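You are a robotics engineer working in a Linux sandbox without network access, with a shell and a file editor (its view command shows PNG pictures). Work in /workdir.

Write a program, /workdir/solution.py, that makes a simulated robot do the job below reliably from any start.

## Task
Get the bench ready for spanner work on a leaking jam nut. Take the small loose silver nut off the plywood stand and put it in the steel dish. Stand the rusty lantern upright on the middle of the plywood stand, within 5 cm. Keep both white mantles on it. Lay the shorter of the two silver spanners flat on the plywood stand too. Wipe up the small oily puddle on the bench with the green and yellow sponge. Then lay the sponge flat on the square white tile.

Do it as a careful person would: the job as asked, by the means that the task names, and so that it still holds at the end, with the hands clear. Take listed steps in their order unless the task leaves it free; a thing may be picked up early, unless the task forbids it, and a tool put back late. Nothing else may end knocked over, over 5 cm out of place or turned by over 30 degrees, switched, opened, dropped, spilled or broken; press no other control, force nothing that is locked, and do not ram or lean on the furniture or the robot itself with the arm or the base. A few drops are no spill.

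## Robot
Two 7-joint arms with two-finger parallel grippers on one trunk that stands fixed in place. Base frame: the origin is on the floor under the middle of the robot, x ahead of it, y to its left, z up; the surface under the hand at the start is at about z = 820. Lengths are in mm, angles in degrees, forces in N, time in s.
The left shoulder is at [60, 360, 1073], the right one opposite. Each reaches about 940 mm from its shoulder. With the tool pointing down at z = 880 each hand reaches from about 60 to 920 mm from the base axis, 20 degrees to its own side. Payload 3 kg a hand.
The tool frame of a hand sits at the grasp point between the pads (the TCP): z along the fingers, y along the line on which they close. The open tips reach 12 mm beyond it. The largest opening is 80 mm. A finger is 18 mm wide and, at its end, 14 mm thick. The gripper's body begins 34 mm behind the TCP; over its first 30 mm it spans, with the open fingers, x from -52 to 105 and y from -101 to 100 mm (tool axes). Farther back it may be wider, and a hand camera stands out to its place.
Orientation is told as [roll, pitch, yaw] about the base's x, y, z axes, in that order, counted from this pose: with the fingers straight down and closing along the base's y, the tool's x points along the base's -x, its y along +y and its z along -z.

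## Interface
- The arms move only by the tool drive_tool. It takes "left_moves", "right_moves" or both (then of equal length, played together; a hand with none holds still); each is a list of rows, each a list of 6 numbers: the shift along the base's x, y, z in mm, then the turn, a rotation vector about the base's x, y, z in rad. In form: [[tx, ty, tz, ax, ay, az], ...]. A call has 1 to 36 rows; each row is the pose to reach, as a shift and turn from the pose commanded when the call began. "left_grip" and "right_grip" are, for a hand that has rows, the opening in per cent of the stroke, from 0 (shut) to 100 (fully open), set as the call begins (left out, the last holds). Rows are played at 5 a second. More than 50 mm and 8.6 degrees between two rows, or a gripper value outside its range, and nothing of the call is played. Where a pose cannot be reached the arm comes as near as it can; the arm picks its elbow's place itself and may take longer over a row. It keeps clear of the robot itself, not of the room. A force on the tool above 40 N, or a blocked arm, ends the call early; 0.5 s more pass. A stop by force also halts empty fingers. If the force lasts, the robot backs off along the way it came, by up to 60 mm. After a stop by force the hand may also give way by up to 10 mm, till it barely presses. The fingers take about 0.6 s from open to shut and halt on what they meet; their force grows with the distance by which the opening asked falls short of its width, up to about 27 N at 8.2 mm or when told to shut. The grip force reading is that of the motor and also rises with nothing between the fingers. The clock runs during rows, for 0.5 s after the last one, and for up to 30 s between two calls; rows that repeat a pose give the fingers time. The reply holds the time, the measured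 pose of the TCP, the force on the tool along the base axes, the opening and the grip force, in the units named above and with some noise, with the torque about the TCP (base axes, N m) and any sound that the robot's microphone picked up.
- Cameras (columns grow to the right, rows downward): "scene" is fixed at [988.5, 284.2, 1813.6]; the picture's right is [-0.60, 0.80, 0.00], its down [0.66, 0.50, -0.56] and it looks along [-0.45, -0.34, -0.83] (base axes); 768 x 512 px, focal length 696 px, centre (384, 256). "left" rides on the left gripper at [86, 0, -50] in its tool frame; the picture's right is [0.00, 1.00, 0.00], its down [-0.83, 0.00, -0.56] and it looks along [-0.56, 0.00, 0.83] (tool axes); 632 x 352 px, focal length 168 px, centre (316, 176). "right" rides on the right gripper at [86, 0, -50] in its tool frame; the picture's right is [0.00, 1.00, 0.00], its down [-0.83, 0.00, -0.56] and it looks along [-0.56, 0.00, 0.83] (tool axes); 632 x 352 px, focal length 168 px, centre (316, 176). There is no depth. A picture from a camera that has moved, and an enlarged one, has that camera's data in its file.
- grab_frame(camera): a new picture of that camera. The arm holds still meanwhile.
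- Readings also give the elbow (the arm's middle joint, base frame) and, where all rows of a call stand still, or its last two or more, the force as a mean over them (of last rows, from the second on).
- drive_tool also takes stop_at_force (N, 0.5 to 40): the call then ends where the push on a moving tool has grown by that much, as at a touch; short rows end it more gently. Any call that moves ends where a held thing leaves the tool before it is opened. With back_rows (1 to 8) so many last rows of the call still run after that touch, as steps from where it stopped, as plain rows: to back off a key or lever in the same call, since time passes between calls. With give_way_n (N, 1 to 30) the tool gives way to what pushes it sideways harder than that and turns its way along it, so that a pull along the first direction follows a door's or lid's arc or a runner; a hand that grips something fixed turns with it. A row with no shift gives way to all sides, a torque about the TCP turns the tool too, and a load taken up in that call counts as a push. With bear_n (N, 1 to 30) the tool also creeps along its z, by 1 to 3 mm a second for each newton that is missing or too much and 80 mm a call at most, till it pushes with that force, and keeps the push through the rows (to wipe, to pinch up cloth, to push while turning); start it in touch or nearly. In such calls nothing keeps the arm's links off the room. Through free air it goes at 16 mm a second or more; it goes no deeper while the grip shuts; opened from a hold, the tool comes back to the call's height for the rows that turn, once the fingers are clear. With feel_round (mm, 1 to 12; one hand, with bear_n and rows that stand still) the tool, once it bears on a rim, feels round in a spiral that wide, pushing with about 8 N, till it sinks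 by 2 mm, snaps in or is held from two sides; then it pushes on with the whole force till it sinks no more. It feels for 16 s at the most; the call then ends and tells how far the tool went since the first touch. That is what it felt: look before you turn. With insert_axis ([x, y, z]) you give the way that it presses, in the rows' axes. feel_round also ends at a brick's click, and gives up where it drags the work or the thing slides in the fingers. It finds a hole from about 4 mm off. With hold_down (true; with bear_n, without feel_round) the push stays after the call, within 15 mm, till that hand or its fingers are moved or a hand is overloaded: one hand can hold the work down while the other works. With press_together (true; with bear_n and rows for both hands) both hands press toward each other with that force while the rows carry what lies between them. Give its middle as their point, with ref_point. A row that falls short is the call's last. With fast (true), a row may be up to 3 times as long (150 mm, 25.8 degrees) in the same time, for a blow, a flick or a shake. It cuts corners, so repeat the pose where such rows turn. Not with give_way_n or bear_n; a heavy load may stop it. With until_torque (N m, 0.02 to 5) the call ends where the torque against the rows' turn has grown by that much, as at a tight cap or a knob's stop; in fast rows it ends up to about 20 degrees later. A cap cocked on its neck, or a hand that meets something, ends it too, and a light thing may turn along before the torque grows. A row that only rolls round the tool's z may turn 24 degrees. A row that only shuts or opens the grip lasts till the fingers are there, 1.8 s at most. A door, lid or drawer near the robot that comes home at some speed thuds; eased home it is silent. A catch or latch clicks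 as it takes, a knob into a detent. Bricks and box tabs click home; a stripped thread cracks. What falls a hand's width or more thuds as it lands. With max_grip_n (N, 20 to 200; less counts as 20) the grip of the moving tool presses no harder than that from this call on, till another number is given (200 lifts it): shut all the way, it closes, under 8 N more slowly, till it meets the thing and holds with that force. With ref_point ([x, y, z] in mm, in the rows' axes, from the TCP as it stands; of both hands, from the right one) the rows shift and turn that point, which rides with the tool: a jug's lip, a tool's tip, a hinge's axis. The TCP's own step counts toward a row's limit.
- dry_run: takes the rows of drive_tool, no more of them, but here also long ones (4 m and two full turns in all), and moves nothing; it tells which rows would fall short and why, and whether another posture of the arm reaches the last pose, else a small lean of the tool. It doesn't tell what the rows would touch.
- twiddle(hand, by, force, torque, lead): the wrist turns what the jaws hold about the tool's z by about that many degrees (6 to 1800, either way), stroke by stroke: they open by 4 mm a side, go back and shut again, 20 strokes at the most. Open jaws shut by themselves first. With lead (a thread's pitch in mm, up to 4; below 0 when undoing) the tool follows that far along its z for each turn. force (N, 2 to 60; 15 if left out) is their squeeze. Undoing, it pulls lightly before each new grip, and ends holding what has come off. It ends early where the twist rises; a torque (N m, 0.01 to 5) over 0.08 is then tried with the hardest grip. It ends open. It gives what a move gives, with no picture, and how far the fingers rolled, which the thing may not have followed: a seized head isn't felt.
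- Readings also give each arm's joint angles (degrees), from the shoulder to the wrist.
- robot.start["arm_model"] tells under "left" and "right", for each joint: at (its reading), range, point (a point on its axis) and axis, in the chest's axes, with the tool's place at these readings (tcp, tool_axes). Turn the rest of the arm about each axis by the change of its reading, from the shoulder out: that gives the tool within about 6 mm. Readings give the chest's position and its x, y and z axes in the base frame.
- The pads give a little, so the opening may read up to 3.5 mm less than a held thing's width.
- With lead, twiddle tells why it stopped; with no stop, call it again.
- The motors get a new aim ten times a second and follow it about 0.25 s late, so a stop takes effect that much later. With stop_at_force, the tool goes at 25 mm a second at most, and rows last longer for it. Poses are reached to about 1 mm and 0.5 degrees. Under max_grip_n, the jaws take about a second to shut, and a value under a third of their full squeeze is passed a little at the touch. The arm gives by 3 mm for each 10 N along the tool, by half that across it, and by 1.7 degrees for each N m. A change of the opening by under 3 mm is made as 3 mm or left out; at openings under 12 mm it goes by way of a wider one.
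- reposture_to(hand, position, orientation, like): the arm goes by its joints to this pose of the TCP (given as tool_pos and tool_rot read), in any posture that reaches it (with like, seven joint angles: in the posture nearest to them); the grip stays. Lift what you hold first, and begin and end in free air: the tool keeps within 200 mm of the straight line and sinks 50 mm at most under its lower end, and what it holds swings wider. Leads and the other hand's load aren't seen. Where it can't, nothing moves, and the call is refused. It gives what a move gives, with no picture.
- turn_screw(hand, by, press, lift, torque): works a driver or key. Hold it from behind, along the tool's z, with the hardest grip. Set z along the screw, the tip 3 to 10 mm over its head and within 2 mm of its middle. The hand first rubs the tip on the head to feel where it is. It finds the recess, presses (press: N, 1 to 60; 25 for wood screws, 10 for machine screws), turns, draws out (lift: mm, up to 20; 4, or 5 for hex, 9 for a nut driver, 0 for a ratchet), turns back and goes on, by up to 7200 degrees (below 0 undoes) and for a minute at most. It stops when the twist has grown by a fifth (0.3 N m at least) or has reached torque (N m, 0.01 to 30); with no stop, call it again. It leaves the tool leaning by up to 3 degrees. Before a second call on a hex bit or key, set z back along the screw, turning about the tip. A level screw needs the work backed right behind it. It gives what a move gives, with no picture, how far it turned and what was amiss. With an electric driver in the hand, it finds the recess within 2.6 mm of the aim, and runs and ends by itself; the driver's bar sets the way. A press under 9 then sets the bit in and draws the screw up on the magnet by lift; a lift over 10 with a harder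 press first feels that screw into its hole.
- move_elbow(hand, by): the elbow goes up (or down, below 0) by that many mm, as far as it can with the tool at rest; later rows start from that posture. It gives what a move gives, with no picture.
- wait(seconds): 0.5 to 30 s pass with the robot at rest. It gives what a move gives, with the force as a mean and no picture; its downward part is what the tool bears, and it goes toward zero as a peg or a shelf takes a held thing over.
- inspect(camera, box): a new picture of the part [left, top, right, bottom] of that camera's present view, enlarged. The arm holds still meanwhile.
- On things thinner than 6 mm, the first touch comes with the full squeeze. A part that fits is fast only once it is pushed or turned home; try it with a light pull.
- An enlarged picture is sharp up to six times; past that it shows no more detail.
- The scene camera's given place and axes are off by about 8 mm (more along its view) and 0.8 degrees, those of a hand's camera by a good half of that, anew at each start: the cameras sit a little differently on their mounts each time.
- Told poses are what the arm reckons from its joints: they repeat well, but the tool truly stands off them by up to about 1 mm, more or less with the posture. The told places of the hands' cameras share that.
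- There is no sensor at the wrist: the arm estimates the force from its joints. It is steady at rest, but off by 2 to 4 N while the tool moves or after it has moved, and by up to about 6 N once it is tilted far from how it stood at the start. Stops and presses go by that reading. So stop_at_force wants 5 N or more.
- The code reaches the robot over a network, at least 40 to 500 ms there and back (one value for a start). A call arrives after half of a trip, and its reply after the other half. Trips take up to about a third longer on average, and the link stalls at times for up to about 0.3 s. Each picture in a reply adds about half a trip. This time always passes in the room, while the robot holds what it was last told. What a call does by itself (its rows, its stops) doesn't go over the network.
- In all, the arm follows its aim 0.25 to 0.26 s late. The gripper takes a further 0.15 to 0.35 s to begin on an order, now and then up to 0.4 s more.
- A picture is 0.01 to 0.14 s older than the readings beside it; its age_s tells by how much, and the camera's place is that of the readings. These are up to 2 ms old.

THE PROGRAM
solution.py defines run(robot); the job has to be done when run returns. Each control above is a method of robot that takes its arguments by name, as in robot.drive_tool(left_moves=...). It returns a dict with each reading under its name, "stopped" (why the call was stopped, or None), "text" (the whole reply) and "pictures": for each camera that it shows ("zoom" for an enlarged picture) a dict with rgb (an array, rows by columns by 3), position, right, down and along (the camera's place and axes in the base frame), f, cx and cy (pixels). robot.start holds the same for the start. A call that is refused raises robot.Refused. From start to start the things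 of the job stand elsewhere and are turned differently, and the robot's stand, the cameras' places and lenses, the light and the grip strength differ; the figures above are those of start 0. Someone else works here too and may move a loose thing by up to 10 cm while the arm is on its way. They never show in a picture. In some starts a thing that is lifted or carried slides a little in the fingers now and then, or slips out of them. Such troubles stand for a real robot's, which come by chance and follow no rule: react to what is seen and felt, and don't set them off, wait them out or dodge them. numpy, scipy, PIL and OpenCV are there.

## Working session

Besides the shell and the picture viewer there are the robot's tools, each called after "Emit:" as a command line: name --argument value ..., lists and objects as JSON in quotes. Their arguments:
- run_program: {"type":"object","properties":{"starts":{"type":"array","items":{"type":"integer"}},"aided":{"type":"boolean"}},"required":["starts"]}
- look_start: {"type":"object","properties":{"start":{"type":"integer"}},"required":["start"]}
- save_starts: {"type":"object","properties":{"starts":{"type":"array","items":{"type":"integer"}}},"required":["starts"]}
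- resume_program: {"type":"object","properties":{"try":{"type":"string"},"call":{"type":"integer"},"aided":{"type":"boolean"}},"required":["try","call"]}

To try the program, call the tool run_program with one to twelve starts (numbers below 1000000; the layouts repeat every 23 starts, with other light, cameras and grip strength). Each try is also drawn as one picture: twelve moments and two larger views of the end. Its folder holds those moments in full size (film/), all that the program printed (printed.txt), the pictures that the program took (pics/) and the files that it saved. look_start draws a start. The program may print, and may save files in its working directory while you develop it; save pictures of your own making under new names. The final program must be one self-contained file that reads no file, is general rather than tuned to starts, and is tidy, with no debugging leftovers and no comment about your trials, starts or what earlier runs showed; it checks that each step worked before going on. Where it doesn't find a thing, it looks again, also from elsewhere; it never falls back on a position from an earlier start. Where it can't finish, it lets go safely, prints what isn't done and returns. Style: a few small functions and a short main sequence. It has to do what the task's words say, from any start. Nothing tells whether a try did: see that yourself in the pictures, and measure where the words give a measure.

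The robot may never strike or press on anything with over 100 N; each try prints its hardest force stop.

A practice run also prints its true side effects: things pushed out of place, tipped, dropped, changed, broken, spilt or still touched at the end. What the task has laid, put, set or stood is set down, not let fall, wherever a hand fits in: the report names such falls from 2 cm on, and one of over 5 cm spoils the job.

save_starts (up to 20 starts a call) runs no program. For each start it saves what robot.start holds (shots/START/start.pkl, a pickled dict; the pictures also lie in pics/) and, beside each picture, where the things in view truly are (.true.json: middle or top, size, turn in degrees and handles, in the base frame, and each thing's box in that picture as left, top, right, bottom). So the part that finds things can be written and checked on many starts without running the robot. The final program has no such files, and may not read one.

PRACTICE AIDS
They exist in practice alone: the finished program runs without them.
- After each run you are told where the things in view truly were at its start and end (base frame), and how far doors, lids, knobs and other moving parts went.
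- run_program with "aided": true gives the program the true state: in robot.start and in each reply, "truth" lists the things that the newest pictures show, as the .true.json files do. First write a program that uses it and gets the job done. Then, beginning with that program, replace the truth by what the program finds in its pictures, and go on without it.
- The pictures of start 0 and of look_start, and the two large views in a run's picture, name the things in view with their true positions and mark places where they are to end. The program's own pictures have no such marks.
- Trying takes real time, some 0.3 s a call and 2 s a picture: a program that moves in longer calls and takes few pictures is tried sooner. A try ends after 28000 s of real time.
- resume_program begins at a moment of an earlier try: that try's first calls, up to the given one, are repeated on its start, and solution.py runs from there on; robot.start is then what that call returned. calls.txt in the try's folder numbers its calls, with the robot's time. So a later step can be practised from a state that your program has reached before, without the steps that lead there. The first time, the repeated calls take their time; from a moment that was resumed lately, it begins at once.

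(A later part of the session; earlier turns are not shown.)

Emit:
run_program --starts '[2,3,4,5,6,7,8,9]' --aided true

```text
start 2: the program ran to its end; ended at 107 s after 81 calls; force stops 0; side effects: hood nut was dropped, not set down; sponge was laid on the spill, not wiped over it; hood nut was let fall 9 cm into its place; picture: runs/019_start2/film.png
truly, at the start (base frame, mm): hood nut middle [747.0, 121.0, 890.0], turned -119.0 degrees; steel parts dish middle [443.0, -231.0, 841.0], turned 72.0 degrees; pressure lantern middle [440.0, 300.0, 987.0], turned -90.0 degrees; plywood work stand top [700.0, 81.0, 885.0], turned -84.0 degrees; five-sixteenths spanner middle [479.0, -14.0, 822.0], turned 88.0 degrees; sponge middle [324.0, -36.0, 836.0]; glue drip tile middle [801.0, -250.0, 823.0], turned 163.0 degrees; lantern mantle middle [451.0, 281.0, 1023.0], turned -90.0 degrees; lantern mantle middle [451.0, 324.0, 1024.0], turned -90.0 degrees; looped generator tube middle [430.0, 296.0, 1004.0], turned -90.0 degrees; lantern bail middle [470.0, 258.0, 938.0], turned to -0.0 degrees (shut 0.0, open 160.0); fuel valve wheel middle [454.0, 224.0, 924.0], turned to 0.0 degrees (shut 0.0, open 180.0); long gas lighter middle [636.0, -333.0, 829.0], turned -90.0 degrees; pump plunger middle [580.0, -300.0, 830.0], slid to 0.0 (shut 0.0, open 90.0); lighter trigger middle [624.0, -309.0, 829.0], slid to -0.0 (shut 0.0, open 9.0); brass hand pump middle [580.0, -230.0, 830.0], turned 90.0 degrees
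truly, at the end (base frame, mm): hood nut middle [539.0, -116.0, 825.0], turned -132.0 degrees; steel parts dish middle [443.0, -231.0, 841.0], turned 72.0 degrees; pressure lantern middle [440.0, 300.0, 987.0], turned -90.0 degrees; plywood work stand top [700.0, 81.0, 885.0], turned -84.0 degrees; five-sixteenths spanner middle [479.0, -14.0, 822.0], turned 88.0 degrees; sponge middle [324.0, -36.0, 836.0]; glue drip tile middle [801.0, -250.0, 823.0], turned 163.0 degrees; lantern mantle middle [451.0, 324.0, 1024.0], turned -90.0 degrees; lantern mantle middle [451.0, 281.0, 1023.0], turned -90.0 degrees; looped generator tube middle [430.0, 296.0, 1004.0], turned -90.0 degrees; filler cap middle [363.0, 297.0, 903.0], turned -90.0 degrees; lantern bail middle [470.0, 258.0, 938.0], turned to -0.0 degrees (shut 0.0, open 160.0); fuel valve wheel middle [454.0, 224.0, 924.0], turned to 0.0 degrees (shut 0.0, open 180.0)
truly, parts that move: lantern bail turns from 0 (shut) to 160 (open) degrees: -0 at the start, -0 to -0 on the way, -0 at the end; fuel valve wheel turns from 0 (shut) to 180 (open) degrees: 0 at the start, 0 to 0 on the way, 0 at the end; pump plunger slides from 0 (shut) to 90 (open) mm: 0 at the start, 0 to 0 on the way, 0 at the end; lighter trigger slides from 0 (shut) to 9 (open) mm: -0 at the start, -0 to -0 on the way, -0 at the end; cable tie tail turns from 0 (shut) to -80 (open) degrees: -0 at the start, -0 to -0 on the way, -0 at the end; right mantle holder turns from 0 (shut) to 8 (open) degrees: 0 at the start, 0 to 0 on the way, 0 at the end; glue gun trigger turns from 0 (shut) to 16 (open) degrees: -0 at the start, -0 to -0 on the way, -0 at the end; stove case handle turns from 0 (shut) to 90 (open) degrees: -0 at the start, -0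 to -0 on the way, -0 at the end
Setback: dropped on purpose
Setback: no pose in reach leaves the hand room
Setback: no pose in reach leaves the hand room
Setback: no pose in reach leaves the hand room
Setback: no pose in reach leaves the hand room
Setback: no pose in reach leaves the hand room
Setback: no pose in reach leaves the hand room
Setback: no pose in reach leaves the hand room
Not done: put the nut in the dish

start 3: the program ran to its end; ended at 111 s after 66 calls; force stops 0; side effects: sponge was laid on the spill, not wiped over it; picture: runs/019_start3/film.png
truly, at the start (base frame, mm): hood nut middle [710.0, 41.0, 890.0], turned 155.0 degrees; steel parts dish middle [471.0, -313.0, 841.0], turned -162.0 degrees; pressure lantern middle [490.0, 250.0, 987.0], turned -90.0 degrees; plywood work stand top [750.0, 31.0, 885.0], turned -84.0 degrees; five-sixteenths spanner middle [464.0, -144.0, 822.0], turned -55.0 degrees; sponge middle [363.0, -28.0, 836.0]; glue drip tile middle [785.0, -284.0, 823.0], turned 86.0 degrees; lantern mantle middle [501.0, 231.0, 1023.0], turned -90.0 degrees; lantern mantle middle [501.0, 274.0, 1024.0], turned -90.0 degrees; looped generator tube middle [480.0, 246.0, 1004.0], turned -90.0 degrees; generator jam nut middle [492.0, 243.0, 958.0], turned to 0.0 degrees (shut 0.0, open 1440.0); lantern bail middle [520.0, 208.0, 938.0], turned to -0.0 degrees (shut 0.0, open 160.0); fuel valve wheel middle [504.0, 174.0, 924.0], turned to 0.0 degrees (shut 0.0, open 180.0); filler cap middle [413.0, 247.0, 903.0], turned -90.0 degrees; hard foam pad middle [780.0, 272.0, 840.0], turned -90.0 degrees; stove knob middle [850.0, 229.0, 878.0], turned -69.0 degrees
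truly, at the end (base frame, mm): hood nut middle [471.0, -313.0, 839.0], turned 94.0 degrees; steel parts dish middle [471.0, -313.0, 841.0], turned -162.0 degrees; pressure lantern middle [490.0, 250.0, 987.0], turned -90.0 degrees; plywood work stand top [750.0, 31.0, 885.0], turned -84.0 degrees; five-sixteenths spanner middle [464.0, -144.0, 822.0], turned -55.0 degrees; sponge middle [363.0, -28.0, 836.0]; glue drip tile middle [785.0, -284.0, 823.0], turned 86.0 degrees; lantern mantle middle [501.0, 274.0, 1024.0], turned -90.0 degrees; looped generator tube middle [480.0, 246.0, 1004.0], turned -90.0 degrees; lantern mantle middle [501.0, 231.0, 1023.0], turned -90.0 degrees; filler cap middle [413.0, 247.0, 903.0], turned -90.0 degrees
truly, parts that move: generator jam nut turns from 0 (shut) to 1440 (open) degrees: 0 at the start, 0 to 0 on the way, 0 at the end; lantern bail turns from 0 (shut) to 160 (open) degrees: -0 at the start, -0 to -0 on the way, -0 at the end; fuel valve wheel turns from 0 (shut) to 180 (open) degrees: 0 at the start, 0 to 0 on the way, 0 at the end; pump plunger slides from 0 (shut) to 90 (open) mm: 0 at the start, 0 to 0 on the way, 0 at the end; right mantle holder turns from 0 (shut) to 8 (open) degrees: 0 at the start, 0 to 0 on the way, 0 at the end; cable tie tail turns from 0 (shut) to -80 (open) degrees: -0 at the start, -0 to -0 on the way, -0 at the end; glue gun trigger turns from 0 (shut) to 16 (open) degrees: -0 at the start, -0 to -0 on the way, -0 at the end; stove case handle turns from 0 (shut) to 90 (open) degrees: -0 at the start, -0 to -0 on the way, -0 at the end
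Setback: dropped on purpose
Setback: the fingers missed the nut
The job is done.

start 4: the program ran to its end; ended at 117 s after 65 calls; force stops 1, the hardest at 40 N; side effects: sponge was laid on the spill, not wiped over it; picture: runs/019_start4/film.png
truly, at the start (base frame, mm): hood nut middle [686.0, 81.0, 890.0], turned 18.0 degrees; steel parts dish middle [450.0, -360.0, 841.0], turned 146.0 degrees; pressure lantern middle [490.0, 200.0, 987.0], turned -90.0 degrees; plywood work stand top [750.0, -19.0, 885.0], turned -84.0 degrees; five-sixteenths spanner middle [398.0, -112.0, 822.0], turned 94.0 degrees; sponge middle [400.0, 27.0, 836.0]; glue drip tile middle [823.0, -338.0, 823.0], turned 150.0 degrees; right mantle holder middle [501.0, 179.0, 1047.0], turned to 0.0 degrees (shut 0.0, open 8.0); left mantle holder middle [501.0, 222.0, 1047.0], turned to 0.0 degrees (shut 0.0, open 8.0); lantern mantle middle [501.0, 181.0, 1023.0], turned -90.0 degrees; lantern mantle middle [501.0, 224.0, 1024.0], turned -90.0 degrees; looped generator tube middle [480.0, 196.0, 1004.0], turned -90.0 degrees; lantern bail middle [520.0, 158.0, 938.0], turned to -0.0 degrees (shut 0.0, open 160.0); fuel valve wheel middle [504.0, 124.0, 924.0], turned to 0.0 degrees (shut 0.0, open 180.0); filler cap middle [413.0, 197.0, 903.0], turned -90.0 degrees
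truly, at the end (base frame, mm): hood nut middle [452.0, -360.0, 839.0], turned 49.0 degrees; steel parts dish middle [450.0, -360.0, 841.0], turned 146.0 degrees; pressure lantern middle [490.0, 200.0, 987.0], turned -90.0 degrees; plywood work stand top [750.0, -19.0, 885.0], turned -84.0 degrees; five-sixteenths spanner middle [398.0, -112.0, 822.0], turned 94.0 degrees; sponge middle [400.0, 27.0, 836.0]; glue drip tile middle [823.0, -338.0, 823.0], turned 150.0 degrees; left mantle holder middle [501.0, 222.0, 1047.0], turned to 0.0 degrees (shut 0.0, open 8.0); lantern mantle middle [501.0, 224.0, 1024.0], turned -90.0 degrees; right mantle holder middle [501.0, 179.0, 1047.0], turned to 0.0 degrees (shut 0.0, open 8.0); looped generator tube middle [480.0, 196.0, 1004.0], turned -90.0 degrees; lantern mantle middle [501.0, 181.0, 1023.0], turned -90.0 degrees
truly, parts that move: right mantle holder turns from 0 (shut) to 8 (open) degrees: 0 at the start, 0 to 0 on the way, 0 at the end; left mantle holder turns from 0 (shut) to 8 (open) degrees: 0 at the start, 0 to 0 on the way, 0 at the end; lantern bail turns from 0 (shut) to 160 (open) degrees: -0 at the start, -0 to -0 on the way, -0 at the end; fuel valve wheel turns from 0 (shut) to 180 (open) degrees: 0 at the start, 0 to 0 on the way, 0 at the end; pump plunger slides from 0 (shut) to 90 (open) mm: 0 at the start, 0 to 0 on the way, 0 at the end; lighter trigger slides from 0 (shut) to 9 (open) mm: -0 at the start, -0 to -0 on the way, -0 at the end
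Setback: the nut slipped out
Setback: dropped on purpose
The job is done.

start 5: the program ran to its end; ended at 111 s after 69 calls; force stops 0; side effects: sponge was laid on the spill, not wiped over it; hood nut was let fall 4 cm into its place; picture: runs/019_start5/film.png
truly, at the start (base frame, mm): hood nut middle [667.0, 151.0, 890.0], turned -53.0 degrees; steel parts dish middle [465.0, -349.0, 841.0], turned -141.0 degrees; pressure lantern middle [490.0, 300.0, 987.0], turned -90.0 degrees; plywood work stand top [750.0, 81.0, 885.0], turned -84.0 degrees; five-sixteenths spanner middle [435.0, -39.0, 822.0], turned 142.0 degrees; sponge middle [363.0, 77.0, 836.0]; glue drip tile middle [806.0, -236.0, 823.0], turned -24.0 degrees; right mantle holder middle [501.0, 279.0, 1047.0], turned to 0.0 degrees (shut 0.0, open 8.0); left mantle holder middle [501.0, 322.0, 1047.0], turned to 0.0 degrees (shut 0.0, open 8.0); lantern mantle middle [501.0, 281.0, 1023.0], turned -90.0 degrees; lantern mantle middle [501.0, 324.0, 1024.0], turned -90.0 degrees; looped generator tube middle [480.0, 296.0, 1004.0], turned -90.0 degrees; generator jam nut middle [492.0, 293.0, 958.0], turned to 0.0 degrees (shut 0.0, open 1440.0); lantern bail middle [520.0, 258.0, 938.0], turned to -0.0 degrees (shut 0.0, open 160.0); fuel valve wheel middle [504.0, 224.0, 924.0], turned to 0.0 degrees (shut 0.0, open 180.0); filler cap middle [413.0, 297.0, 903.0], turned -90.0 degrees
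truly, at the end (base frame, mm): hood nut middle [509.0, -318.0, 842.0], turned 24.0 degrees; steel parts dish middle [465.0, -349.0, 841.0], turned -141.0 degrees; pressure lantern middle [490.0, 300.0, 987.0], turned -90.0 degrees; plywood work stand top [750.0, 81.0, 885.0], turned -84.0 degrees; five-sixteenths spanner middle [435.0, -39.0, 822.0], turned 142.0 degrees; sponge middle [363.0, 77.0, 836.0]; glue drip tile middle [806.0, -236.0, 823.0], turned -24.0 degrees; left mantle holder middle [501.0, 322.0, 1047.0], turned to 0.0 degrees (shut 0.0, open 8.0); right mantle holder middle [501.0, 279.0, 1047.0], turned to 0.0 degrees (shut 0.0, open 8.0); lantern mantle middle [501.0, 324.0, 1024.0], turned -90.0 degrees; lantern mantle middle [501.0, 281.0, 1023.0], turned -90.0 degrees; looped generator tube middle [480.0, 296.0, 1004.0], turned -90.0 degrees; filler cap middle [413.0, 297.0, 903.0], turned -90.0 degrees; lantern bail middle [520.0, 258.0, 938.0], turned to -0.0 degrees (shut 0.0, open 160.0)
truly, parts that move: right mantle holder turns from 0 (shut) to 8 (open) degrees: 0 at the start, 0 to 0 on the way, 0 at the end; left mantle holder turns from 0 (shut) to 8 (open) degrees: 0 at the start, 0 to 0 on the way, 0 at the end; generator jam nut turns from 0 (shut) to 1440 (open) degrees: 0 at the start, 0 to 0 on the way, 0 at the end; lantern bail turns from 0 (shut) to 160 (open) degrees: -0 at the start, -0 to -0 on the way, -0 at the end; fuel valve wheel turns from 0 (shut) to 180 (open) degrees: 0 at the start, 0 to 0 on the way, 0 at the end; pump plunger slides from 0 (shut) to 90 (open) mm: 0 at the start, 0 to 0 on the way, 0 at the end; lighter trigger slides from 0 (shut) to 9 (open) mm: -0 at the start, -0 to -0 on the way, -0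 at the end
Setback: row 1 steps farther than a row can; nothing moved
Setback: stopped in row 9 (right hand): the held thing left the tool; the commanded pose is now the measured one
Setback: stopped in row 8 (right hand): the held thing left the tool; the commanded pose is now the measured one
The job is done.

start 6: the program ran to its end; ended at 79 s after 43 calls; force stops 0; side effects: sponge was laid on the spill, not wiped over it; picture: runs/019_start6/film.png
truly, at the start (base frame, mm): hood nut middle [817.0, 13.0, 890.0], turned 12.0 degrees; steel parts dish middle [458.0, -303.0, 841.0], turned 39.0 degrees; pressure lantern middle [490.0, 250.0, 987.0], turned -90.0 degrees; plywood work stand top [750.0, 31.0, 885.0], turned -84.0 degrees; five-sixteenths spanner middle [394.0, -112.0, 822.0], turned -160.0 degrees; sponge middle [369.0, 14.0, 836.0]; glue drip tile middle [831.0, -271.0, 823.0], turned -76.0 degrees; lantern mantle middle [501.0, 231.0, 1023.0], turned -90.0 degrees; lantern mantle middle [501.0, 274.0, 1024.0], turned -90.0 degrees; lantern bail middle [520.0, 208.0, 938.0], turned to -0.0 degrees (shut 0.0, open 160.0); fuel valve wheel middle [504.0, 174.0, 924.0], turned to 0.0 degrees (shut 0.0, open 180.0); stove knob middle [850.0, 229.0, 878.0], turned -69.0 degrees; hard foam pad middle [780.0, 272.0, 840.0], turned -90.0 degrees; cable tie tail middle [945.0, 65.0, 989.0], turned to -0.0 degrees (shut 0.0, open -80.0); plywood work stand middle [750.0, 31.0, 852.0], turned -84.0 degrees; pump plunger middle [630.0, -350.0, 830.0], slid to 0.0 (shut 0.0, open 90.0)
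truly, at the end (base frame, mm): hood nut middle [459.0, -302.0, 839.0], turned -1.0 degrees; steel parts dish middle [458.0, -303.0, 841.0], turned 39.0 degrees; pressure lantern middle [490.0, 250.0, 987.0], turned -90.0 degrees; plywood work stand top [750.0, 31.0, 885.0], turned -84.0 degrees; five-sixteenths spanner middle [394.0, -112.0, 822.0], turned -160.0 degrees; sponge middle [369.0, 14.0, 836.0]; glue drip tile middle [831.0, -271.0, 823.0], turned -76.0 degrees; left mantle holder middle [501.0, 272.0, 1047.0], turned to 0.0 degrees (shut 0.0, open 8.0); lantern mantle middle [501.0, 274.0, 1024.0], turned -90.0 degrees; right mantle holder middle [501.0, 229.0, 1047.0], turned to 0.0 degrees (shut 0.0, open 8.0); looped generator tube middle [480.0, 246.0, 1004.0], turned -90.0 degrees; lantern mantle middle [501.0, 231.0, 1023.0], turned -90.0 degrees; filler cap middle [413.0, 247.0, 903.0], turned -90.0 degrees
truly, parts that move: lantern bail turns from 0 (shut) to 160 (open) degrees: -0 at the start, -0 to -0 on the way, -0 at the end; fuel valve wheel turns from 0 (shut) to 180 (open) degrees: 0 at the start, 0 to 0 on the way, 0 at the end; cable tie tail turns from 0 (shut) to -80 (open) degrees: -0 at the start, -0 to -0 on the way, -0 at the end; pump plunger slides from 0 (shut) to 90 (open) mm: 0 at the start, 0 to 0 on the way, 0 at the end; right mantle holder turns from 0 (shut) to 8 (open) degrees: 0 at the start, 0 to 0 on the way, 0 at the end; generator jam nut turns from 0 (shut) to 1440 (open) degrees: 0 at the start, 0 to 0 on the way, 0 at the end; glue gun trigger turns from 0 (shut) to 16 (open) degrees: -0 at the start, -0 to -0 on the way, -0 at the end; stove case handle turns from 0 (shut) to 90 (open) degrees: -0 at the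 start, -0 to -0 on the way, -0 at the end
Setback: dropped on purpose
The job is done.

start 7: the program ran to its end; ended at 126 s after 67 calls; force stops 0; side effects: sponge was laid on the spill, not wiped over it; picture: runs/019_start7/film.png
truly, at the start (base frame, mm): hood nut middle [705.0, 10.0, 890.0], turned 58.0 degrees; steel parts dish middle [375.0, -292.0, 841.0], turned -122.0 degrees; pressure lantern middle [440.0, 250.0, 987.0], turned -90.0 degrees; plywood work stand top [700.0, 31.0, 885.0], turned -84.0 degrees; five-sixteenths spanner middle [315.0, -91.0, 822.0], turned 135.0 degrees; sponge middle [309.0, 54.0, 836.0]; glue drip tile middle [728.0, -246.0, 823.0], turned 10.0 degrees; lantern mantle middle [451.0, 274.0, 1024.0], turned -90.0 degrees; lantern mantle middle [451.0, 231.0, 1023.0], turned -90.0 degrees; generator jam nut middle [442.0, 244.0, 958.0], turned to 0.0 degrees (shut 0.0, open 1440.0); lantern bail middle [470.0, 208.0, 938.0], turned to -0.0 degrees (shut 0.0, open 160.0); brass hand pump middle [580.0, -280.0, 830.0], turned 90.0 degrees; fuel valve wheel middle [454.0, 174.0, 924.0], turned to 0.0 degrees (shut 0.0, open 180.0); pump plunger middle [580.0, -350.0, 830.0], slid to 0.0 (shut 0.0, open 90.0); long gas lighter middle [636.0, -383.0, 829.0], turned -90.0 degrees; lighter trigger middle [624.0, -359.0, 829.0], slid to -0.0 (shut 0.0, open 9.0)
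truly, at the end (base frame, mm): hood nut middle [549.0, -87.0, 825.0], turned 79.0 degrees; steel parts dish middle [375.0, -292.0, 841.0], turned -122.0 degrees; pressure lantern middle [440.0, 250.0, 987.0], turned -90.0 degrees; plywood work stand top [700.0, 31.0, 885.0], turned -84.0 degrees; five-sixteenths spanner middle [315.0, -91.0, 822.0], turned 135.0 degrees; sponge middle [309.0, 54.0, 836.0]; glue drip tile middle [728.0, -246.0, 823.0], turned 10.0 degrees; lantern mantle middle [451.0, 274.0, 1024.0], turned -90.0 degrees; right mantle holder middle [451.0, 229.0, 1047.0], turned to 0.0 degrees (shut 0.0, open 8.0); looped generator tube middle [430.0, 246.0, 1004.0], turned -90.0 degrees; lantern mantle middle [451.0, 231.0, 1023.0], turned -90.0 degrees; filler cap middle [363.0, 247.0, 903.0], turned -90.0 degrees; lantern bail middle [470.0, 208.0, 938.0], turned to -0.0 degrees (shut 0.0, open 160.0)
truly, parts that move: generator jam nut turns from 0 (shut) to 1440 (open) degrees: 0 at the start, 0 to 0 on the way, 0 at the end; lantern bail turns from 0 (shut) to 160 (open) degrees: -0 at the start, -0 to -0 on the way, -0 at the end; fuel valve wheel turns from 0 (shut) to 180 (open) degrees: 0 at the start, 0 to 0 on the way, 0 at the end; pump plunger slides from 0 (shut) to 90 (open) mm: 0 at the start, 0 to 0 on the way, 0 at the end; lighter trigger slides from 0 (shut) to 9 (open) mm: -0 at the start, -0 to -0 on the way, -0 at the end; right mantle holder turns from 0 (shut) to 8 (open) degrees: 0 at the start, 0 to 0 on the way, 0 at the end; cable tie tail turns from 0 (shut) to -80 (open) degrees: -0 at the start, -0 to -0 on the way, -0 at the end; glue gun trigger turns from 0 (shut) to 16 (open) degrees: -0 at the start, -0 to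 -0 on the way, -0 at the end
Setback: dropped on purpose
Setback: the fingers missed the nut
Setback: no pose in reach leaves the hand room
Setback: no pose in reach leaves the hand room
Setback: no pose in reach leaves the hand room
Setback: no pose in reach leaves the hand room
Setback: no pose in reach leaves the hand room
Setback: no pose in reach leaves the hand room
Not done: put the nut in the dish

start 8: the program ran to its end; ended at 88 s after 55 calls; force stops 0; side effects: sponge was laid on the spill, not wiped over it; picture: runs/019_start8/film.png
truly, at the start (base frame, mm): hood nut middle [709.0, 77.0, 890.0], turned 142.0 degrees; steel parts dish middle [428.0, -299.0, 841.0], turned -158.0 degrees; pressure lantern middle [490.0, 250.0, 987.0], turned -90.0 degrees; plywood work stand top [750.0, 31.0, 885.0], turned -84.0 degrees; five-sixteenths spanner middle [360.0, -106.0, 822.0], turned 90.0 degrees; sponge middle [501.0, -72.0, 836.0]; glue drip tile middle [806.0, -273.0, 823.0], turned 49.0 degrees; left mantle holder middle [501.0, 272.0, 1047.0], turned to 0.0 degrees (shut 0.0, open 8.0); lantern mantle middle [501.0, 231.0, 1023.0], turned -90.0 degrees; lantern mantle middle [501.0, 274.0, 1024.0], turned -90.0 degrees; looped generator tube middle [480.0, 246.0, 1004.0], turned -90.0 degrees; generator jam nut middle [492.0, 244.0, 958.0], turned to 0.0 degrees (shut 0.0, open 1440.0); lantern bail middle [520.0, 208.0, 938.0], turned to -0.0 degrees (shut 0.0, open 160.0); fuel valve wheel middle [504.0, 174.0, 924.0], turned to 0.0 degrees (shut 0.0, open 180.0); filler cap middle [413.0, 247.0, 903.0], turned -90.0 degrees
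truly, at the end (base frame, mm): hood nut middle [429.0, -301.0, 839.0], turned 119.0 degrees; steel parts dish middle [428.0, -299.0, 841.0], turned -158.0 degrees; pressure lantern middle [490.0, 250.0, 987.0], turned -90.0 degrees; plywood work stand top [750.0, 31.0, 885.0], turned -84.0 degrees; five-sixteenths spanner middle [360.0, -106.0, 822.0], turned 90.0 degrees; sponge middle [501.0, -72.0, 836.0]; glue drip tile middle [806.0, -273.0, 823.0], turned 49.0 degrees; left mantle holder middle [501.0, 272.0, 1047.0], turned to 0.0 degrees (shut 0.0, open 8.0); lantern mantle middle [501.0, 274.0, 1024.0], turned -90.0 degrees; looped generator tube middle [480.0, 246.0, 1004.0], turned -90.0 degrees; lantern mantle middle [501.0, 231.0, 1023.0], turned -90.0 degrees; filler cap middle [413.0, 247.0, 903.0], turned -90.0 degrees
truly, parts that move: left mantle holder turns from 0 (shut) to 8 (open) degrees: 0 at the start, 0 to 0 on the way, 0 at the end; generator jam nut turns from 0 (shut) to 1440 (open) degrees: 0 at the start, 0 to 0 on the way, 0 at the end; lantern bail turns from 0 (shut) to 160 (open) degrees: -0 at the start, -0 to -0 on the way, -0 at the end; fuel valve wheel turns from 0 (shut) to 180 (open) degrees: 0 at the start, 0 to 0 on the way, 0 at the end; right mantle holder turns from 0 (shut) to 8 (open) degrees: 0 at the start, 0 to 0 on the way, 0 at the end; cable tie tail turns from 0 (shut) to -80 (open) degrees: -0 at the start, -0 to -0 on the way, -0 at the end; glue gun trigger turns from 0 (shut) to 16 (open) degrees: -0 at the start, -0 to -0 on the way, -0 at the end; pump plunger slides from 0 (shut) to 90 (open) mm: 0 at the start, 0 to 0 on the way, 0 at the end
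Setback: dropped on purpose
The job is done.

start 9: the program ran to its end; ended at 97 s after 50 calls; force stops 0; side effects: sponge was laid on the spill, not wiped over it; picture: runs/019_start9/film.png
truly, at the start (base frame, mm): hood nut middle [815.0, -4.0, 890.0], turned 14.0 degrees; steel parts dish middle [494.0, -296.0, 841.0], turned 149.0 degrees; pressure lantern middle [540.0, 250.0, 987.0], turned -90.0 degrees; plywood work stand top [800.0, 31.0, 885.0], turned -84.0 degrees; five-sixteenths spanner middle [536.0, -52.0, 822.0], turned -130.0 degrees; sponge middle [411.0, 35.0, 836.0]; glue drip tile middle [873.0, -315.0, 823.0], turned -149.0 degrees; right mantle holder middle [551.0, 229.0, 1047.0], turned to 0.0 degrees (shut 0.0, open 8.0); lantern mantle middle [551.0, 231.0, 1023.0], turned -90.0 degrees; lantern mantle middle [551.0, 274.0, 1024.0], turned -90.0 degrees; looped generator tube middle [530.0, 246.0, 1004.0], turned -90.0 degrees; lantern bail middle [570.0, 208.0, 938.0], turned to -0.0 degrees (shut 0.0, open 160.0); fuel valve wheel middle [554.0, 174.0, 924.0], turned to 0.0 degrees (shut 0.0, open 180.0); filler cap middle [463.0, 247.0, 903.0], turned -90.0 degrees; brass hand pump middle [680.0, -280.0, 830.0], turned 90.0 degrees
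truly, at the end (base frame, mm): hood nut middle [498.0, -296.0, 839.0], turned -2.0 degrees; steel parts dish middle [494.0, -296.0, 841.0], turned 149.0 degrees; pressure lantern middle [540.0, 250.0, 987.0], turned -90.0 degrees; plywood work stand top [800.0, 31.0, 885.0], turned -84.0 degrees; five-sixteenths spanner middle [536.0, -52.0, 822.0], turned -130.0 degrees; sponge middle [411.0, 35.0, 836.0]; glue drip tile middle [873.0, -315.0, 823.0], turned -149.0 degrees; lantern mantle middle [551.0, 274.0, 1024.0], turned -90.0 degrees; looped generator tube middle [530.0, 246.0, 1004.0], turned -90.0 degrees; lantern mantle middle [551.0, 231.0, 1023.0], turned -90.0 degrees
truly, parts that move: right mantle holder turns from 0 (shut) to 8 (open) degrees: 0 at the start, 0 to 0 on the way, 0 at the end; lantern bail turns from 0 (shut) to 160 (open) degrees: -0 at the start, -0 to -0 on the way, -0 at the end; fuel valve wheel turns from 0 (shut) to 180 (open) degrees: 0 at the start, 0 to 0 on the way, 0 at the end; cable tie tail turns from 0 (shut) to -80 (open) degrees: -0 at the start, -0 to -0 on the way, -0 at the end; glue gun trigger turns from 0 (shut) to 16 (open) degrees: -0 at the start, -0 to -0 on the way, -0 at the end; stove case handle turns from 0 (shut) to 90 (open) degrees: -0 at the start, -0 to -0 on the way, -0 at the end; pump plunger slides from 0 (shut) to 90 (open) mm: 0 at the start, 0 to 0 on the way, 0 at the end; lighter trigger slides from 0 (shut) to 9 (open) mm: -0 at the start, -0 to -0 on the way, -0 at the end
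Setback: dropped on purpose
The job is done.
```

```bash
cd /workdir && ls && wc -l src/* && cat build.py && cat src/a_head.py && cat src/c_motion.py
```

```text
base.py
build.py
cal.py
edit.py
kin.py
lg.py
lk.py
m.png
mont.py
off.py
pics
runs
shots
solution.py
solution_dev_009.py
spyaw.json
src
src_009
start0
t1.py
t10.py
t11.py
t2.py
t3.py
t4.py
t5.py
t6.py
t7.py
t8.py
t9.py
tab.py
util.py
view
vt.py
   60 src/a_head.py
  246 src/b_vision.py
  328 src/c_motion.py
  254 src/d_steps.py
   42 src/z_dev.py
   20 src/z_drop.py
  950 total
import sys,re
src=''.join(open(f'src/{n}.py').read() for n in ('a_head','b_vision','c_motion','d_steps'))
if 'final' in sys.argv: src=re.sub(r' *SCORES\.append\(.*\)\n','',src)
else: src+=open('src/z_dev.py').read()
open('solution.py','w').write(src); compile(src,'solution.py','exec'); print(src.count('\n'),'lines')
"""Get the bench ready for spanner work.

The nut goes into the dish, the lantern and the short spanner onto the plywood stand; the puddle
is wiped up and the sponge laid on the tile. Things are found by size and colour in top views
made from the hand cameras' pictures. Lengths are in mm, angles in degrees, in the base frame.
"""
from collections import namedtuple
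from contextlib import suppress
from itertools import product

import cv2
import numpy as np
from scipy.ndimage import map_coordinates
from scipy.spatial.transform import Rotation

BENCH = 820.0
STAND = BENCH + 65.0
DISH_FLOOR = BENCH + 14.0
TILE_TOP = BENCH + 6.0
STAND_SIZE = (340.0, 260.0)
BACK_CLUTTER = BENCH + 220.0      # how high the things behind the stand reach
GRIP_BACK = 28.0                  # the spanner is held this far behind its middle
ROD_TOP = 334.0                   # the lantern's centre rod, above its foot
CARRY = STAND + 45.0              # the hand's height while it carries small things
LANTERN_WAY = STAND + 340.0       # and while it carries the lantern
RING_TOP = 243.0                  # the flat ring of its cage, above its foot
RING = [(57.5, RING_TOP), (71.5, RING_TOP)]
UP = np.array([0.0, 0.0, 1.0])

# pos: the middle of a thing's foot; yaw: the way of its long side; size: length and width.
Thing = namedtuple("Thing", "pos yaw size", defaults=(0.0, None))


class Setback(Exception):
    """A step went wrong in a way that another attempt may mend."""


def heading(yaw):
    return np.array([np.cos(np.radians(yaw)), np.sin(np.radians(yaw)), 0.0])


def bearing(vector):
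    return np.degrees(np.arctan2(vector[1], vector[0]))


def nearest_turn(yaw, wish, period=180.0):
    """Of the angles yaw + k * period, the one nearest to wish."""
    return wish + (yaw - wish + period / 2) % period - period / 2


def apart(a, b):
    return float(np.hypot(*(a[:2] - b[:2])))


def outside(box, points):
    """How far points lie outside a thing's rectangle in plan (below 0: inside)."""
    axes = np.array([heading(box.yaw), heading(box.yaw + 90)])
    return (np.abs((points - box.pos) @ axes.T) - np.array(box.size) / 2).max(-1)


# How each thing is seen: its finder, the height of what the finder looks for, and the half width
# of a close look. How it is held: the opening to reach for it, the one to hold it, and the
# openings that the fingers read when they really hold it.
Kind = namedtuple("Kind", "see height half reach hold widths", defaults=(None, 0, None))
KINDS = {
    "stand": Kind(see_stand, 0, 260),
    "dish": Kind(see_dish, 30, 110),
    "tile": Kind(see_tile, 0, 100),
    "puddle": Kind(see_puddle, 0, 100),
    "nut": Kind(see_nut, 5, 60, reach=40, widths=(7, 23)),
    "spanner": Kind(see_spanner, 3, 100, reach=32, widths=(4.5, 14)),
    "lantern": Kind(see_lantern, RING_TOP, 100, reach=60, widths=(2.5, 9)),
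    "sponge": Kind(see_sponge, 32, 90, reach=80, hold=40, widths=(36, 64)),
}


# ---------------------------------------------------------------- moving

DOWN = np.diag([-1.0, 1.0, -1.0])
HOVER = 140.0                     # how far the hand stands back from a thing to look at it

# Points on the outside of the right hand and wrist, and on what it may carry (tool axes).
HAND = np.array([*product((-31, 31), (-101, -50, 0, 50, 101), (-34, -70, -100)),
                 *product((-52,), (-35, 0, 35), (-34, -70)),
                 *product((70, 105), (-30, 0, 30), (-36,)), *product((120,), (-30, 30), (-70,)),
                 *product((-45, 45), (-45, 45), (-150, -210, -270)), (-65, -65, -190),
                 *product((0,), (-40, 0, 40), (-10,))], float)
LOAD = np.array([*product((-85, 85), (0,), (15,)), *product((-45, 0, 45), (-50, 0, 50), (25,))])


def pose_at(point, yaw, lean=0.0):
    """A pose: the grasp point, the way the hand faces, and how far the fingers lean that way."""
    return np.array([*point, yaw, lean], float)


def tool_axes(poses):
    return Rotation.from_euler("ZY", poses[..., 3:] * [1, -1], degrees=True).as_matrix() @ DOWN


def backed(pose, distance):
    return pose - np.r_[distance * tool_axes(pose)[:, 2], 0, 0]


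def raised(pose, height):
    return pose + np.r_[height * UP, 0, 0]


def at_height(pose, z):
    return raised(pose, z - pose[2])


class Arm:
    """One arm with its gripper and its camera."""

    def __init__(self, robot, side):
        self.robot, self.side = robot, side
        self.mirror = np.array([1, 1 if side == "right" else -1, 1])
        self.shoulder = np.array([60.0, -360.0, 1073.0]) * self.mirror
        self.pose, self.held, self.taken_at, self.swung = np.zeros(5), None, None, False
        self.views = list(VIEWS[side])
        self.read(robot.start)
        pic = robot.start["pictures"][side]
        self.offset, self.grey = calibrate(pic, self.pose[:3], self.axes)
        self.lens = {key: pic[key] for key in ("f", "cx", "cy")}
        self.corner = pic["rgb"].shape[1::-1]
        self.mount = {key: pic[key] @ self.axes for key in ("right", "down", "along")}
        self.mount["position"] = (pic["position"] - self.pose[:3]) @ self.axes + self.offset

    def read(self, reply):
        self.opening = reply[f"{self.side}_opening"]
        self.squeeze = reply[f"{self.side}_grip_force"]
        self.joints = np.array(reply[f"{self.side}_joint angles"])
        self.elbow = np.array(reply[f"{self.side}_elbow"])
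        turn = Rotation.from_euler("xyz", reply[f"{self.side}_tool_rot"], degrees=True)
        self.axes = turn.as_matrix() @ DOWN
        yaw = nearest_turn(bearing(self.axes[:, 1]) - 90, self.pose[3], 360)
        lean = np.degrees(np.arcsin(self.axes[:, 2] @ heading(yaw)))
        self.pose = pose_at(reply[f"{self.side}_tool_pos"], yaw, lean)

    def facing(self, point):
        return bearing(point[:3] - self.shoulder)

    def reaches(self, pose, hover=HOVER):
        """Whether the arm spans a pose and its hover; the wrist is 207 behind and 88 aside."""
        along, ray = tool_axes(pose)[:, 2], pose[:3] - self.shoulder
        ahead = np.abs(ray @ along - 207 - np.array([0, hover])).max()
        return np.hypot(ahead, np.linalg.norm(np.cross(ray, along)) - 88) < 706

    def look(self, centre, half):
        """An enlarged picture of the level square around a point."""
        camera = {key: self.axes @ vector for key, vector in self.mount.items()}
        camera["position"] += self.pose[:3]
        square = centre + half * np.array(list(product((-1, 1), (-1, 1), (0,))))
        pixels = np.array(project({**camera, **self.lens}, square))
        low = np.clip(pixels.min(1), 0, np.subtract(self.corner, 60))
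        high = np.clip(pixels.max(1), low + 30, self.corner)
        pic = self.robot.inspect(camera=self.side, box=[int(p) for p in (*low, *high)])
        pic = pic["pictures"]["zoom"]
        return dict(pic, position=pic["position"] + self.axes @ self.offset, grey=self.grey,
                    axes=self.axes, opening=self.opening)

    def drive(self, rows, **options):
        reply = self.robot.drive_tool(**{f"{self.side}_moves": rows}, **options)
        self.read(reply)
        return reply["stopped"]

    def play(self, poses, **options):
        """Drive through poses; returns why the arm stopped early, if it did."""
        for first in range(0, len(poses), 36):
            part = poses[first:first + 36]
            turns = Rotation.from_matrix(tool_axes(part) @ self.axes.T).as_rotvec()
            stopped = self.drive(np.hstack([part[:, :3] - self.pose[:3], turns]).tolist(), **options)
            if stopped:
                return stopped
        return None

    def move(self, goal, step=45.0, **options):
        """Go straight to a pose, gently at both ends, in rows of at most step mm."""
        way = goal - self.pose
        count = max(np.linalg.norm(way[:3]) / step, np.linalg.norm(way[3:]) / 7) * np.pi / 2
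        shares = (1 - np.cos(np.linspace(0, np.pi, int(count) + 2)[1:])) / 2
        stopped = self.play(self.pose + shares[:, None] * way, **options)
        if stopped or np.linalg.norm((goal - self.pose)[:3]) > 12:
            raise Setback(stopped or f"the {self.side} hand fell short of its aim")

    def feel(self, goal):
        """Creep to a pose, slowest at the end; returns whether a touch ended the move."""
        length = np.linalg.norm((goal - self.pose)[:3]) + 1e-6
        to_go = np.r_[np.arange(0, 12, 1.2), np.arange(12, length, 3.0)]
        shares = to_go[to_go < length][::-1] / length
        return bool(self.play(goal + shares[:, None] * (self.pose - goal), stop_at_force=6))

    def lower(self, pose, slack):
        """Come straight down till something bears, which must be less than slack above pose."""
        stops = [np.inf] * 2
        while self.feel(raised(pose, -5)) and self.pose[2] > pose[2] + 3:
            # The force is only an estimate: an early touch counts once it comes three times.
            stops.append(self.pose[2])
            if stops[-3] - stops[-1] < 3:
                break
        if self.pose[2] > pose[2] + slack:
            raise Setback("something is in the way under the hand")

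    def set_opening(self, width):
        if abs(width - self.opening) > 1:
            self.drive([[0.0] * 6], **{f"{self.side}_grip": float(width) * 100 / 80})

    def holds(self):
        """Whether the fingers are still kept apart by the thing they took."""
        least, most = KINDS[self.held].widths if self.held else (0, 0)
        return least < self.opening < most and self.squeeze > 2.5

    def grasp(self, name):
        self.held, self.taken_at = name, self.pose
        self.set_opening(KINDS[name].hold)
        if not self.holds():
            raise Setback(f"the fingers missed the {name}")

    def release(self, retreat):
        self.set_opening(KINDS[self.held].reach)
        self.held = None
        self.move(backed(self.pose, retreat), step=25)

    def swing_elbow(self, inward):
        """Swing the left elbow some 50 degrees inward, or back, with the hand at rest."""
        if inward != self.swung:
            change = np.array([45, 20, -70, 0, 57, 13, -25]) * (1 if inward else -1)
            angles = Rotation.from_matrix(self.axes @ DOWN).as_euler("xyz", degrees=True)
            self.read(self.robot.reposture_to(
                hand=self.side, position=self.pose[:3].tolist(), orientation=angles.tolist(),
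                like=(self.joints + change).tolist()))
            self.swung = inward


REST = {"left": pose_at([330, 420, 1300], -10, 12), "right": pose_at([400, -330, 1300], 0)}

# Where to look from, and the middle and half width of what is searched from there.
VIEWS = {
    "left": [(REST["left"], (540, 200), 360),
             (pose_at([430, 160, 1360], -10, 10), (620, 150), 400)],
    "right": [(pose_at([400, -150, 1330], 0), (450, -130), 450),
              (pose_at([520, -110, 1290], 0, 15), (760, -100), 440),
              (pose_at([420, -330, 1230], 25, 5), (560, -200), 460),
              (pose_at([380, 20, 1300], -15, 5), (560, -50), 460)],
}


class Workcell:
    """Both arms, and where the things were last seen."""

    def __init__(self, robot):
        self.left, self.right = Arm(robot, "left"), Arm(robot, "right")
        self.known = {}
        self.spill, self.wiped, self.mantles_on = None, False, True

    def clearance(self, arm, poses, points=HAND, ignore=None):
        """The least gap between the hand in these poses and the bench or what stands on it."""
        points = poses[:, None, :3] + (points * arm.mirror) @ tool_axes(poses).transpose(0, 2, 1)
        height = points[..., 2]
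        gaps = [height - BENCH]
        for name, radius, top in (("lantern", 88, 260), ("lantern", 25, ROD_TOP), ("dish", 75, 42)):
            if name in self.known and name != ignore:
                foot = self.known[name].pos
                aside = np.linalg.norm((points - foot)[..., :2], axis=-1) - radius
                gaps.append(np.maximum(aside, height - foot[2] - top))
        if "stand" in self.known:
            stand = self.known["stand"]
            behind = stand._replace(pos=stand.pos + (stand.size[1] + 55) * heading(depthwise(stand)))
            gaps.append(np.maximum(outside(stand, points), height - STAND))
            gaps.append(np.maximum(outside(behind, points), height - BACK_CLUTTER))
        return np.min(gaps)

    def choose(self, arm, poses, ignore=None, hover=HOVER, ample=15):
        """The first pose in reach that leaves the hand ample room, else the one with the most."""
        room = [min(ample, self.clearance(arm, np.linspace(pose, raised(pose, 60), 3), HAND, ignore))
                if arm.reaches(pose, hover) else -np.inf for pose in poses]
        if max(room, default=0) < 2:
            raise Setback("no pose in reach leaves the hand room")
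        return poses[int(np.argmax(np.round(room)))]

    def route(self, arm, goal):
        """The shortest clear way to a pose: straight, or by one point in between."""
        def room(*stops):
            poses = np.vstack([np.linspace(a, b, 16) for a, b in zip(stops, stops[1:])])
            return self.clearance(arm, poses, outline)

        outline = HAND if arm.held == "nut" else np.vstack([HAND, LOAD])
        needed = min(30, room(arm.pose, arm.pose) - 2, room(goal, goal) - 2)
        vias = [pose_at(point, *(arm.pose + share * (goal - arm.pose))[3:]) for point, share in
                product(product(range(360, 780, 80), range(-340, 420, 80), CARRY + np.arange(0, 430, 70)),
                        (0.5, 0, 1))]
        vias.sort(key=lambda via: sum(np.linalg.norm((via - end)[:3]) for end in (arm.pose, goal)))
        for way in [[goal]] + [[via, goal] for via in vias]:
            if (way[0] is goal or arm.reaches(way[0], 0)) and room(arm.pose, *way) >= needed:
                return way
        raise Setback(f"the {arm.side} hand has no clear way")

    def travel(self, arm, goal):
        """Take a hand to a pose in free air, with the other one out of its way."""
        other = self.left if arm is self.right else self.right
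        for mover, aim in ((other, REST[other.side]), (arm, goal)):
            if np.abs(aim - mover.pose).max() > 3:
                for pose in self.route(mover, aim):
                    mover.move(pose, step=22 if mover.held else 48)

    def see(self, arm, name, centre, half):
        thing = KINDS[name].see(arm.look(centre + KINDS[name].height * UP, half), centre, half)
        if thing:
            self.known[name] = thing
        return thing

    def find(self, arm, name):
        """Search for a thing from one viewpoint after the other, the present one first."""
        for pose, centre, half in sorted(arm.views, key=lambda view: apart(view[0], arm.pose) > 10):
            self.travel(arm, pose)
            regions = [(np.array([*centre, BENCH]), half)]
            if name == "nut":
                # Too small to make out in a wide picture: the stand first, then piece by piece.
                pieces = product((-0.25 * half, 0.25 * half), (-0.6 * half, 0, 0.6 * half), (0,))
                regions = [(self.known["stand"].pos, 210)] + [
                    (regions[0][0] + piece, 0.4 * half) for piece in pieces]
            for region in regions:
                if self.see(arm, name, *region):
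                    return self.known[name]
        raise Setback(f"the {name} is nowhere to be seen")

    def approach(self, arm, name, plan, hover=HOVER):
        """Hover by a thing until a close look finds it where expected; returns the pose to go to.

        plan(arm, thing) lists the poses that would do, the better ones first.
        """
        settled = False
        for _ in range(5):
            thing = self.known.get(name) or self.find(arm, name)
            pose = self.choose(arm, plan(arm, thing), name, hover)
            self.travel(arm, backed(pose, hover))
            if settled:
                return pose
            seen = (self.see(arm, name, thing.pos, KINDS[name].half)
                    or self.see(arm, name, thing.pos, KINDS[name].half + 120))
            settled = bool(seen) and apart(seen.pos, thing.pos) < 15
            if not seen:
                arm.views.append(arm.views.pop(0))
                self.find(arm, name)
        raise Setback(f"the {name} can't be made out from close by")

    def take(self, arm, name, pose):
        """Pick up a thing from the hover above it."""
        aside = abs((self.known[name].pos - pose[:3]) @ heading(pose[3] + 90))
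        arm.set_opening(min(80, KINDS[name].reach + 2 * aside))
        arm.move(raised(pose, 40), step=25)
        if name == "sponge":
            if arm.feel(pose) and arm.feel(pose):
                raise Setback("the fingers do not get down beside the sponge")
        else:
            arm.lower(pose, slack=4)
            arm.move(raised(arm.pose, 1.5))
        arm.grasp(name)
        arm.move(at_height(arm.pose, CARRY), step=15)
        if not arm.holds():
            raise Setback(f"the {name} slipped out")

    def put(self, arm, pose, height=CARRY):
        """Bring the hand over a pose at that height, set the held thing down and draw back."""
        if arm.held == "lantern":
            # It hangs far below the hand, and lower still if it has slid.
            for stop in (arm.pose, pose):
                arm.move(at_height(stop, LANTERN_WAY), step=25)
            arm.lower(pose, slack=55)
        else:
            self.travel(arm, at_height(pose, height))
            arm.lower(pose, slack=15)
        arm.release(retreat=HOVER)

    def let_go(self):
        """After a setback: set down what is held where it came from, and get the hands clear."""
        for arm in (self.left, self.right):
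            if arm.holds():
                with suppress(Setback):
                    arm.move(at_height(arm.pose, max(arm.pose[2], CARRY)), step=15)
                    self.put(arm, arm.taken_at)
            if arm.held:
                arm.release(retreat=110)
            elif arm.pose[2] < 980 or self.clearance(arm, arm.pose[None]) < 20:
                arm.move(backed(arm.pose, 100), step=25)
            arm.swing_elbow(inward=False)
```

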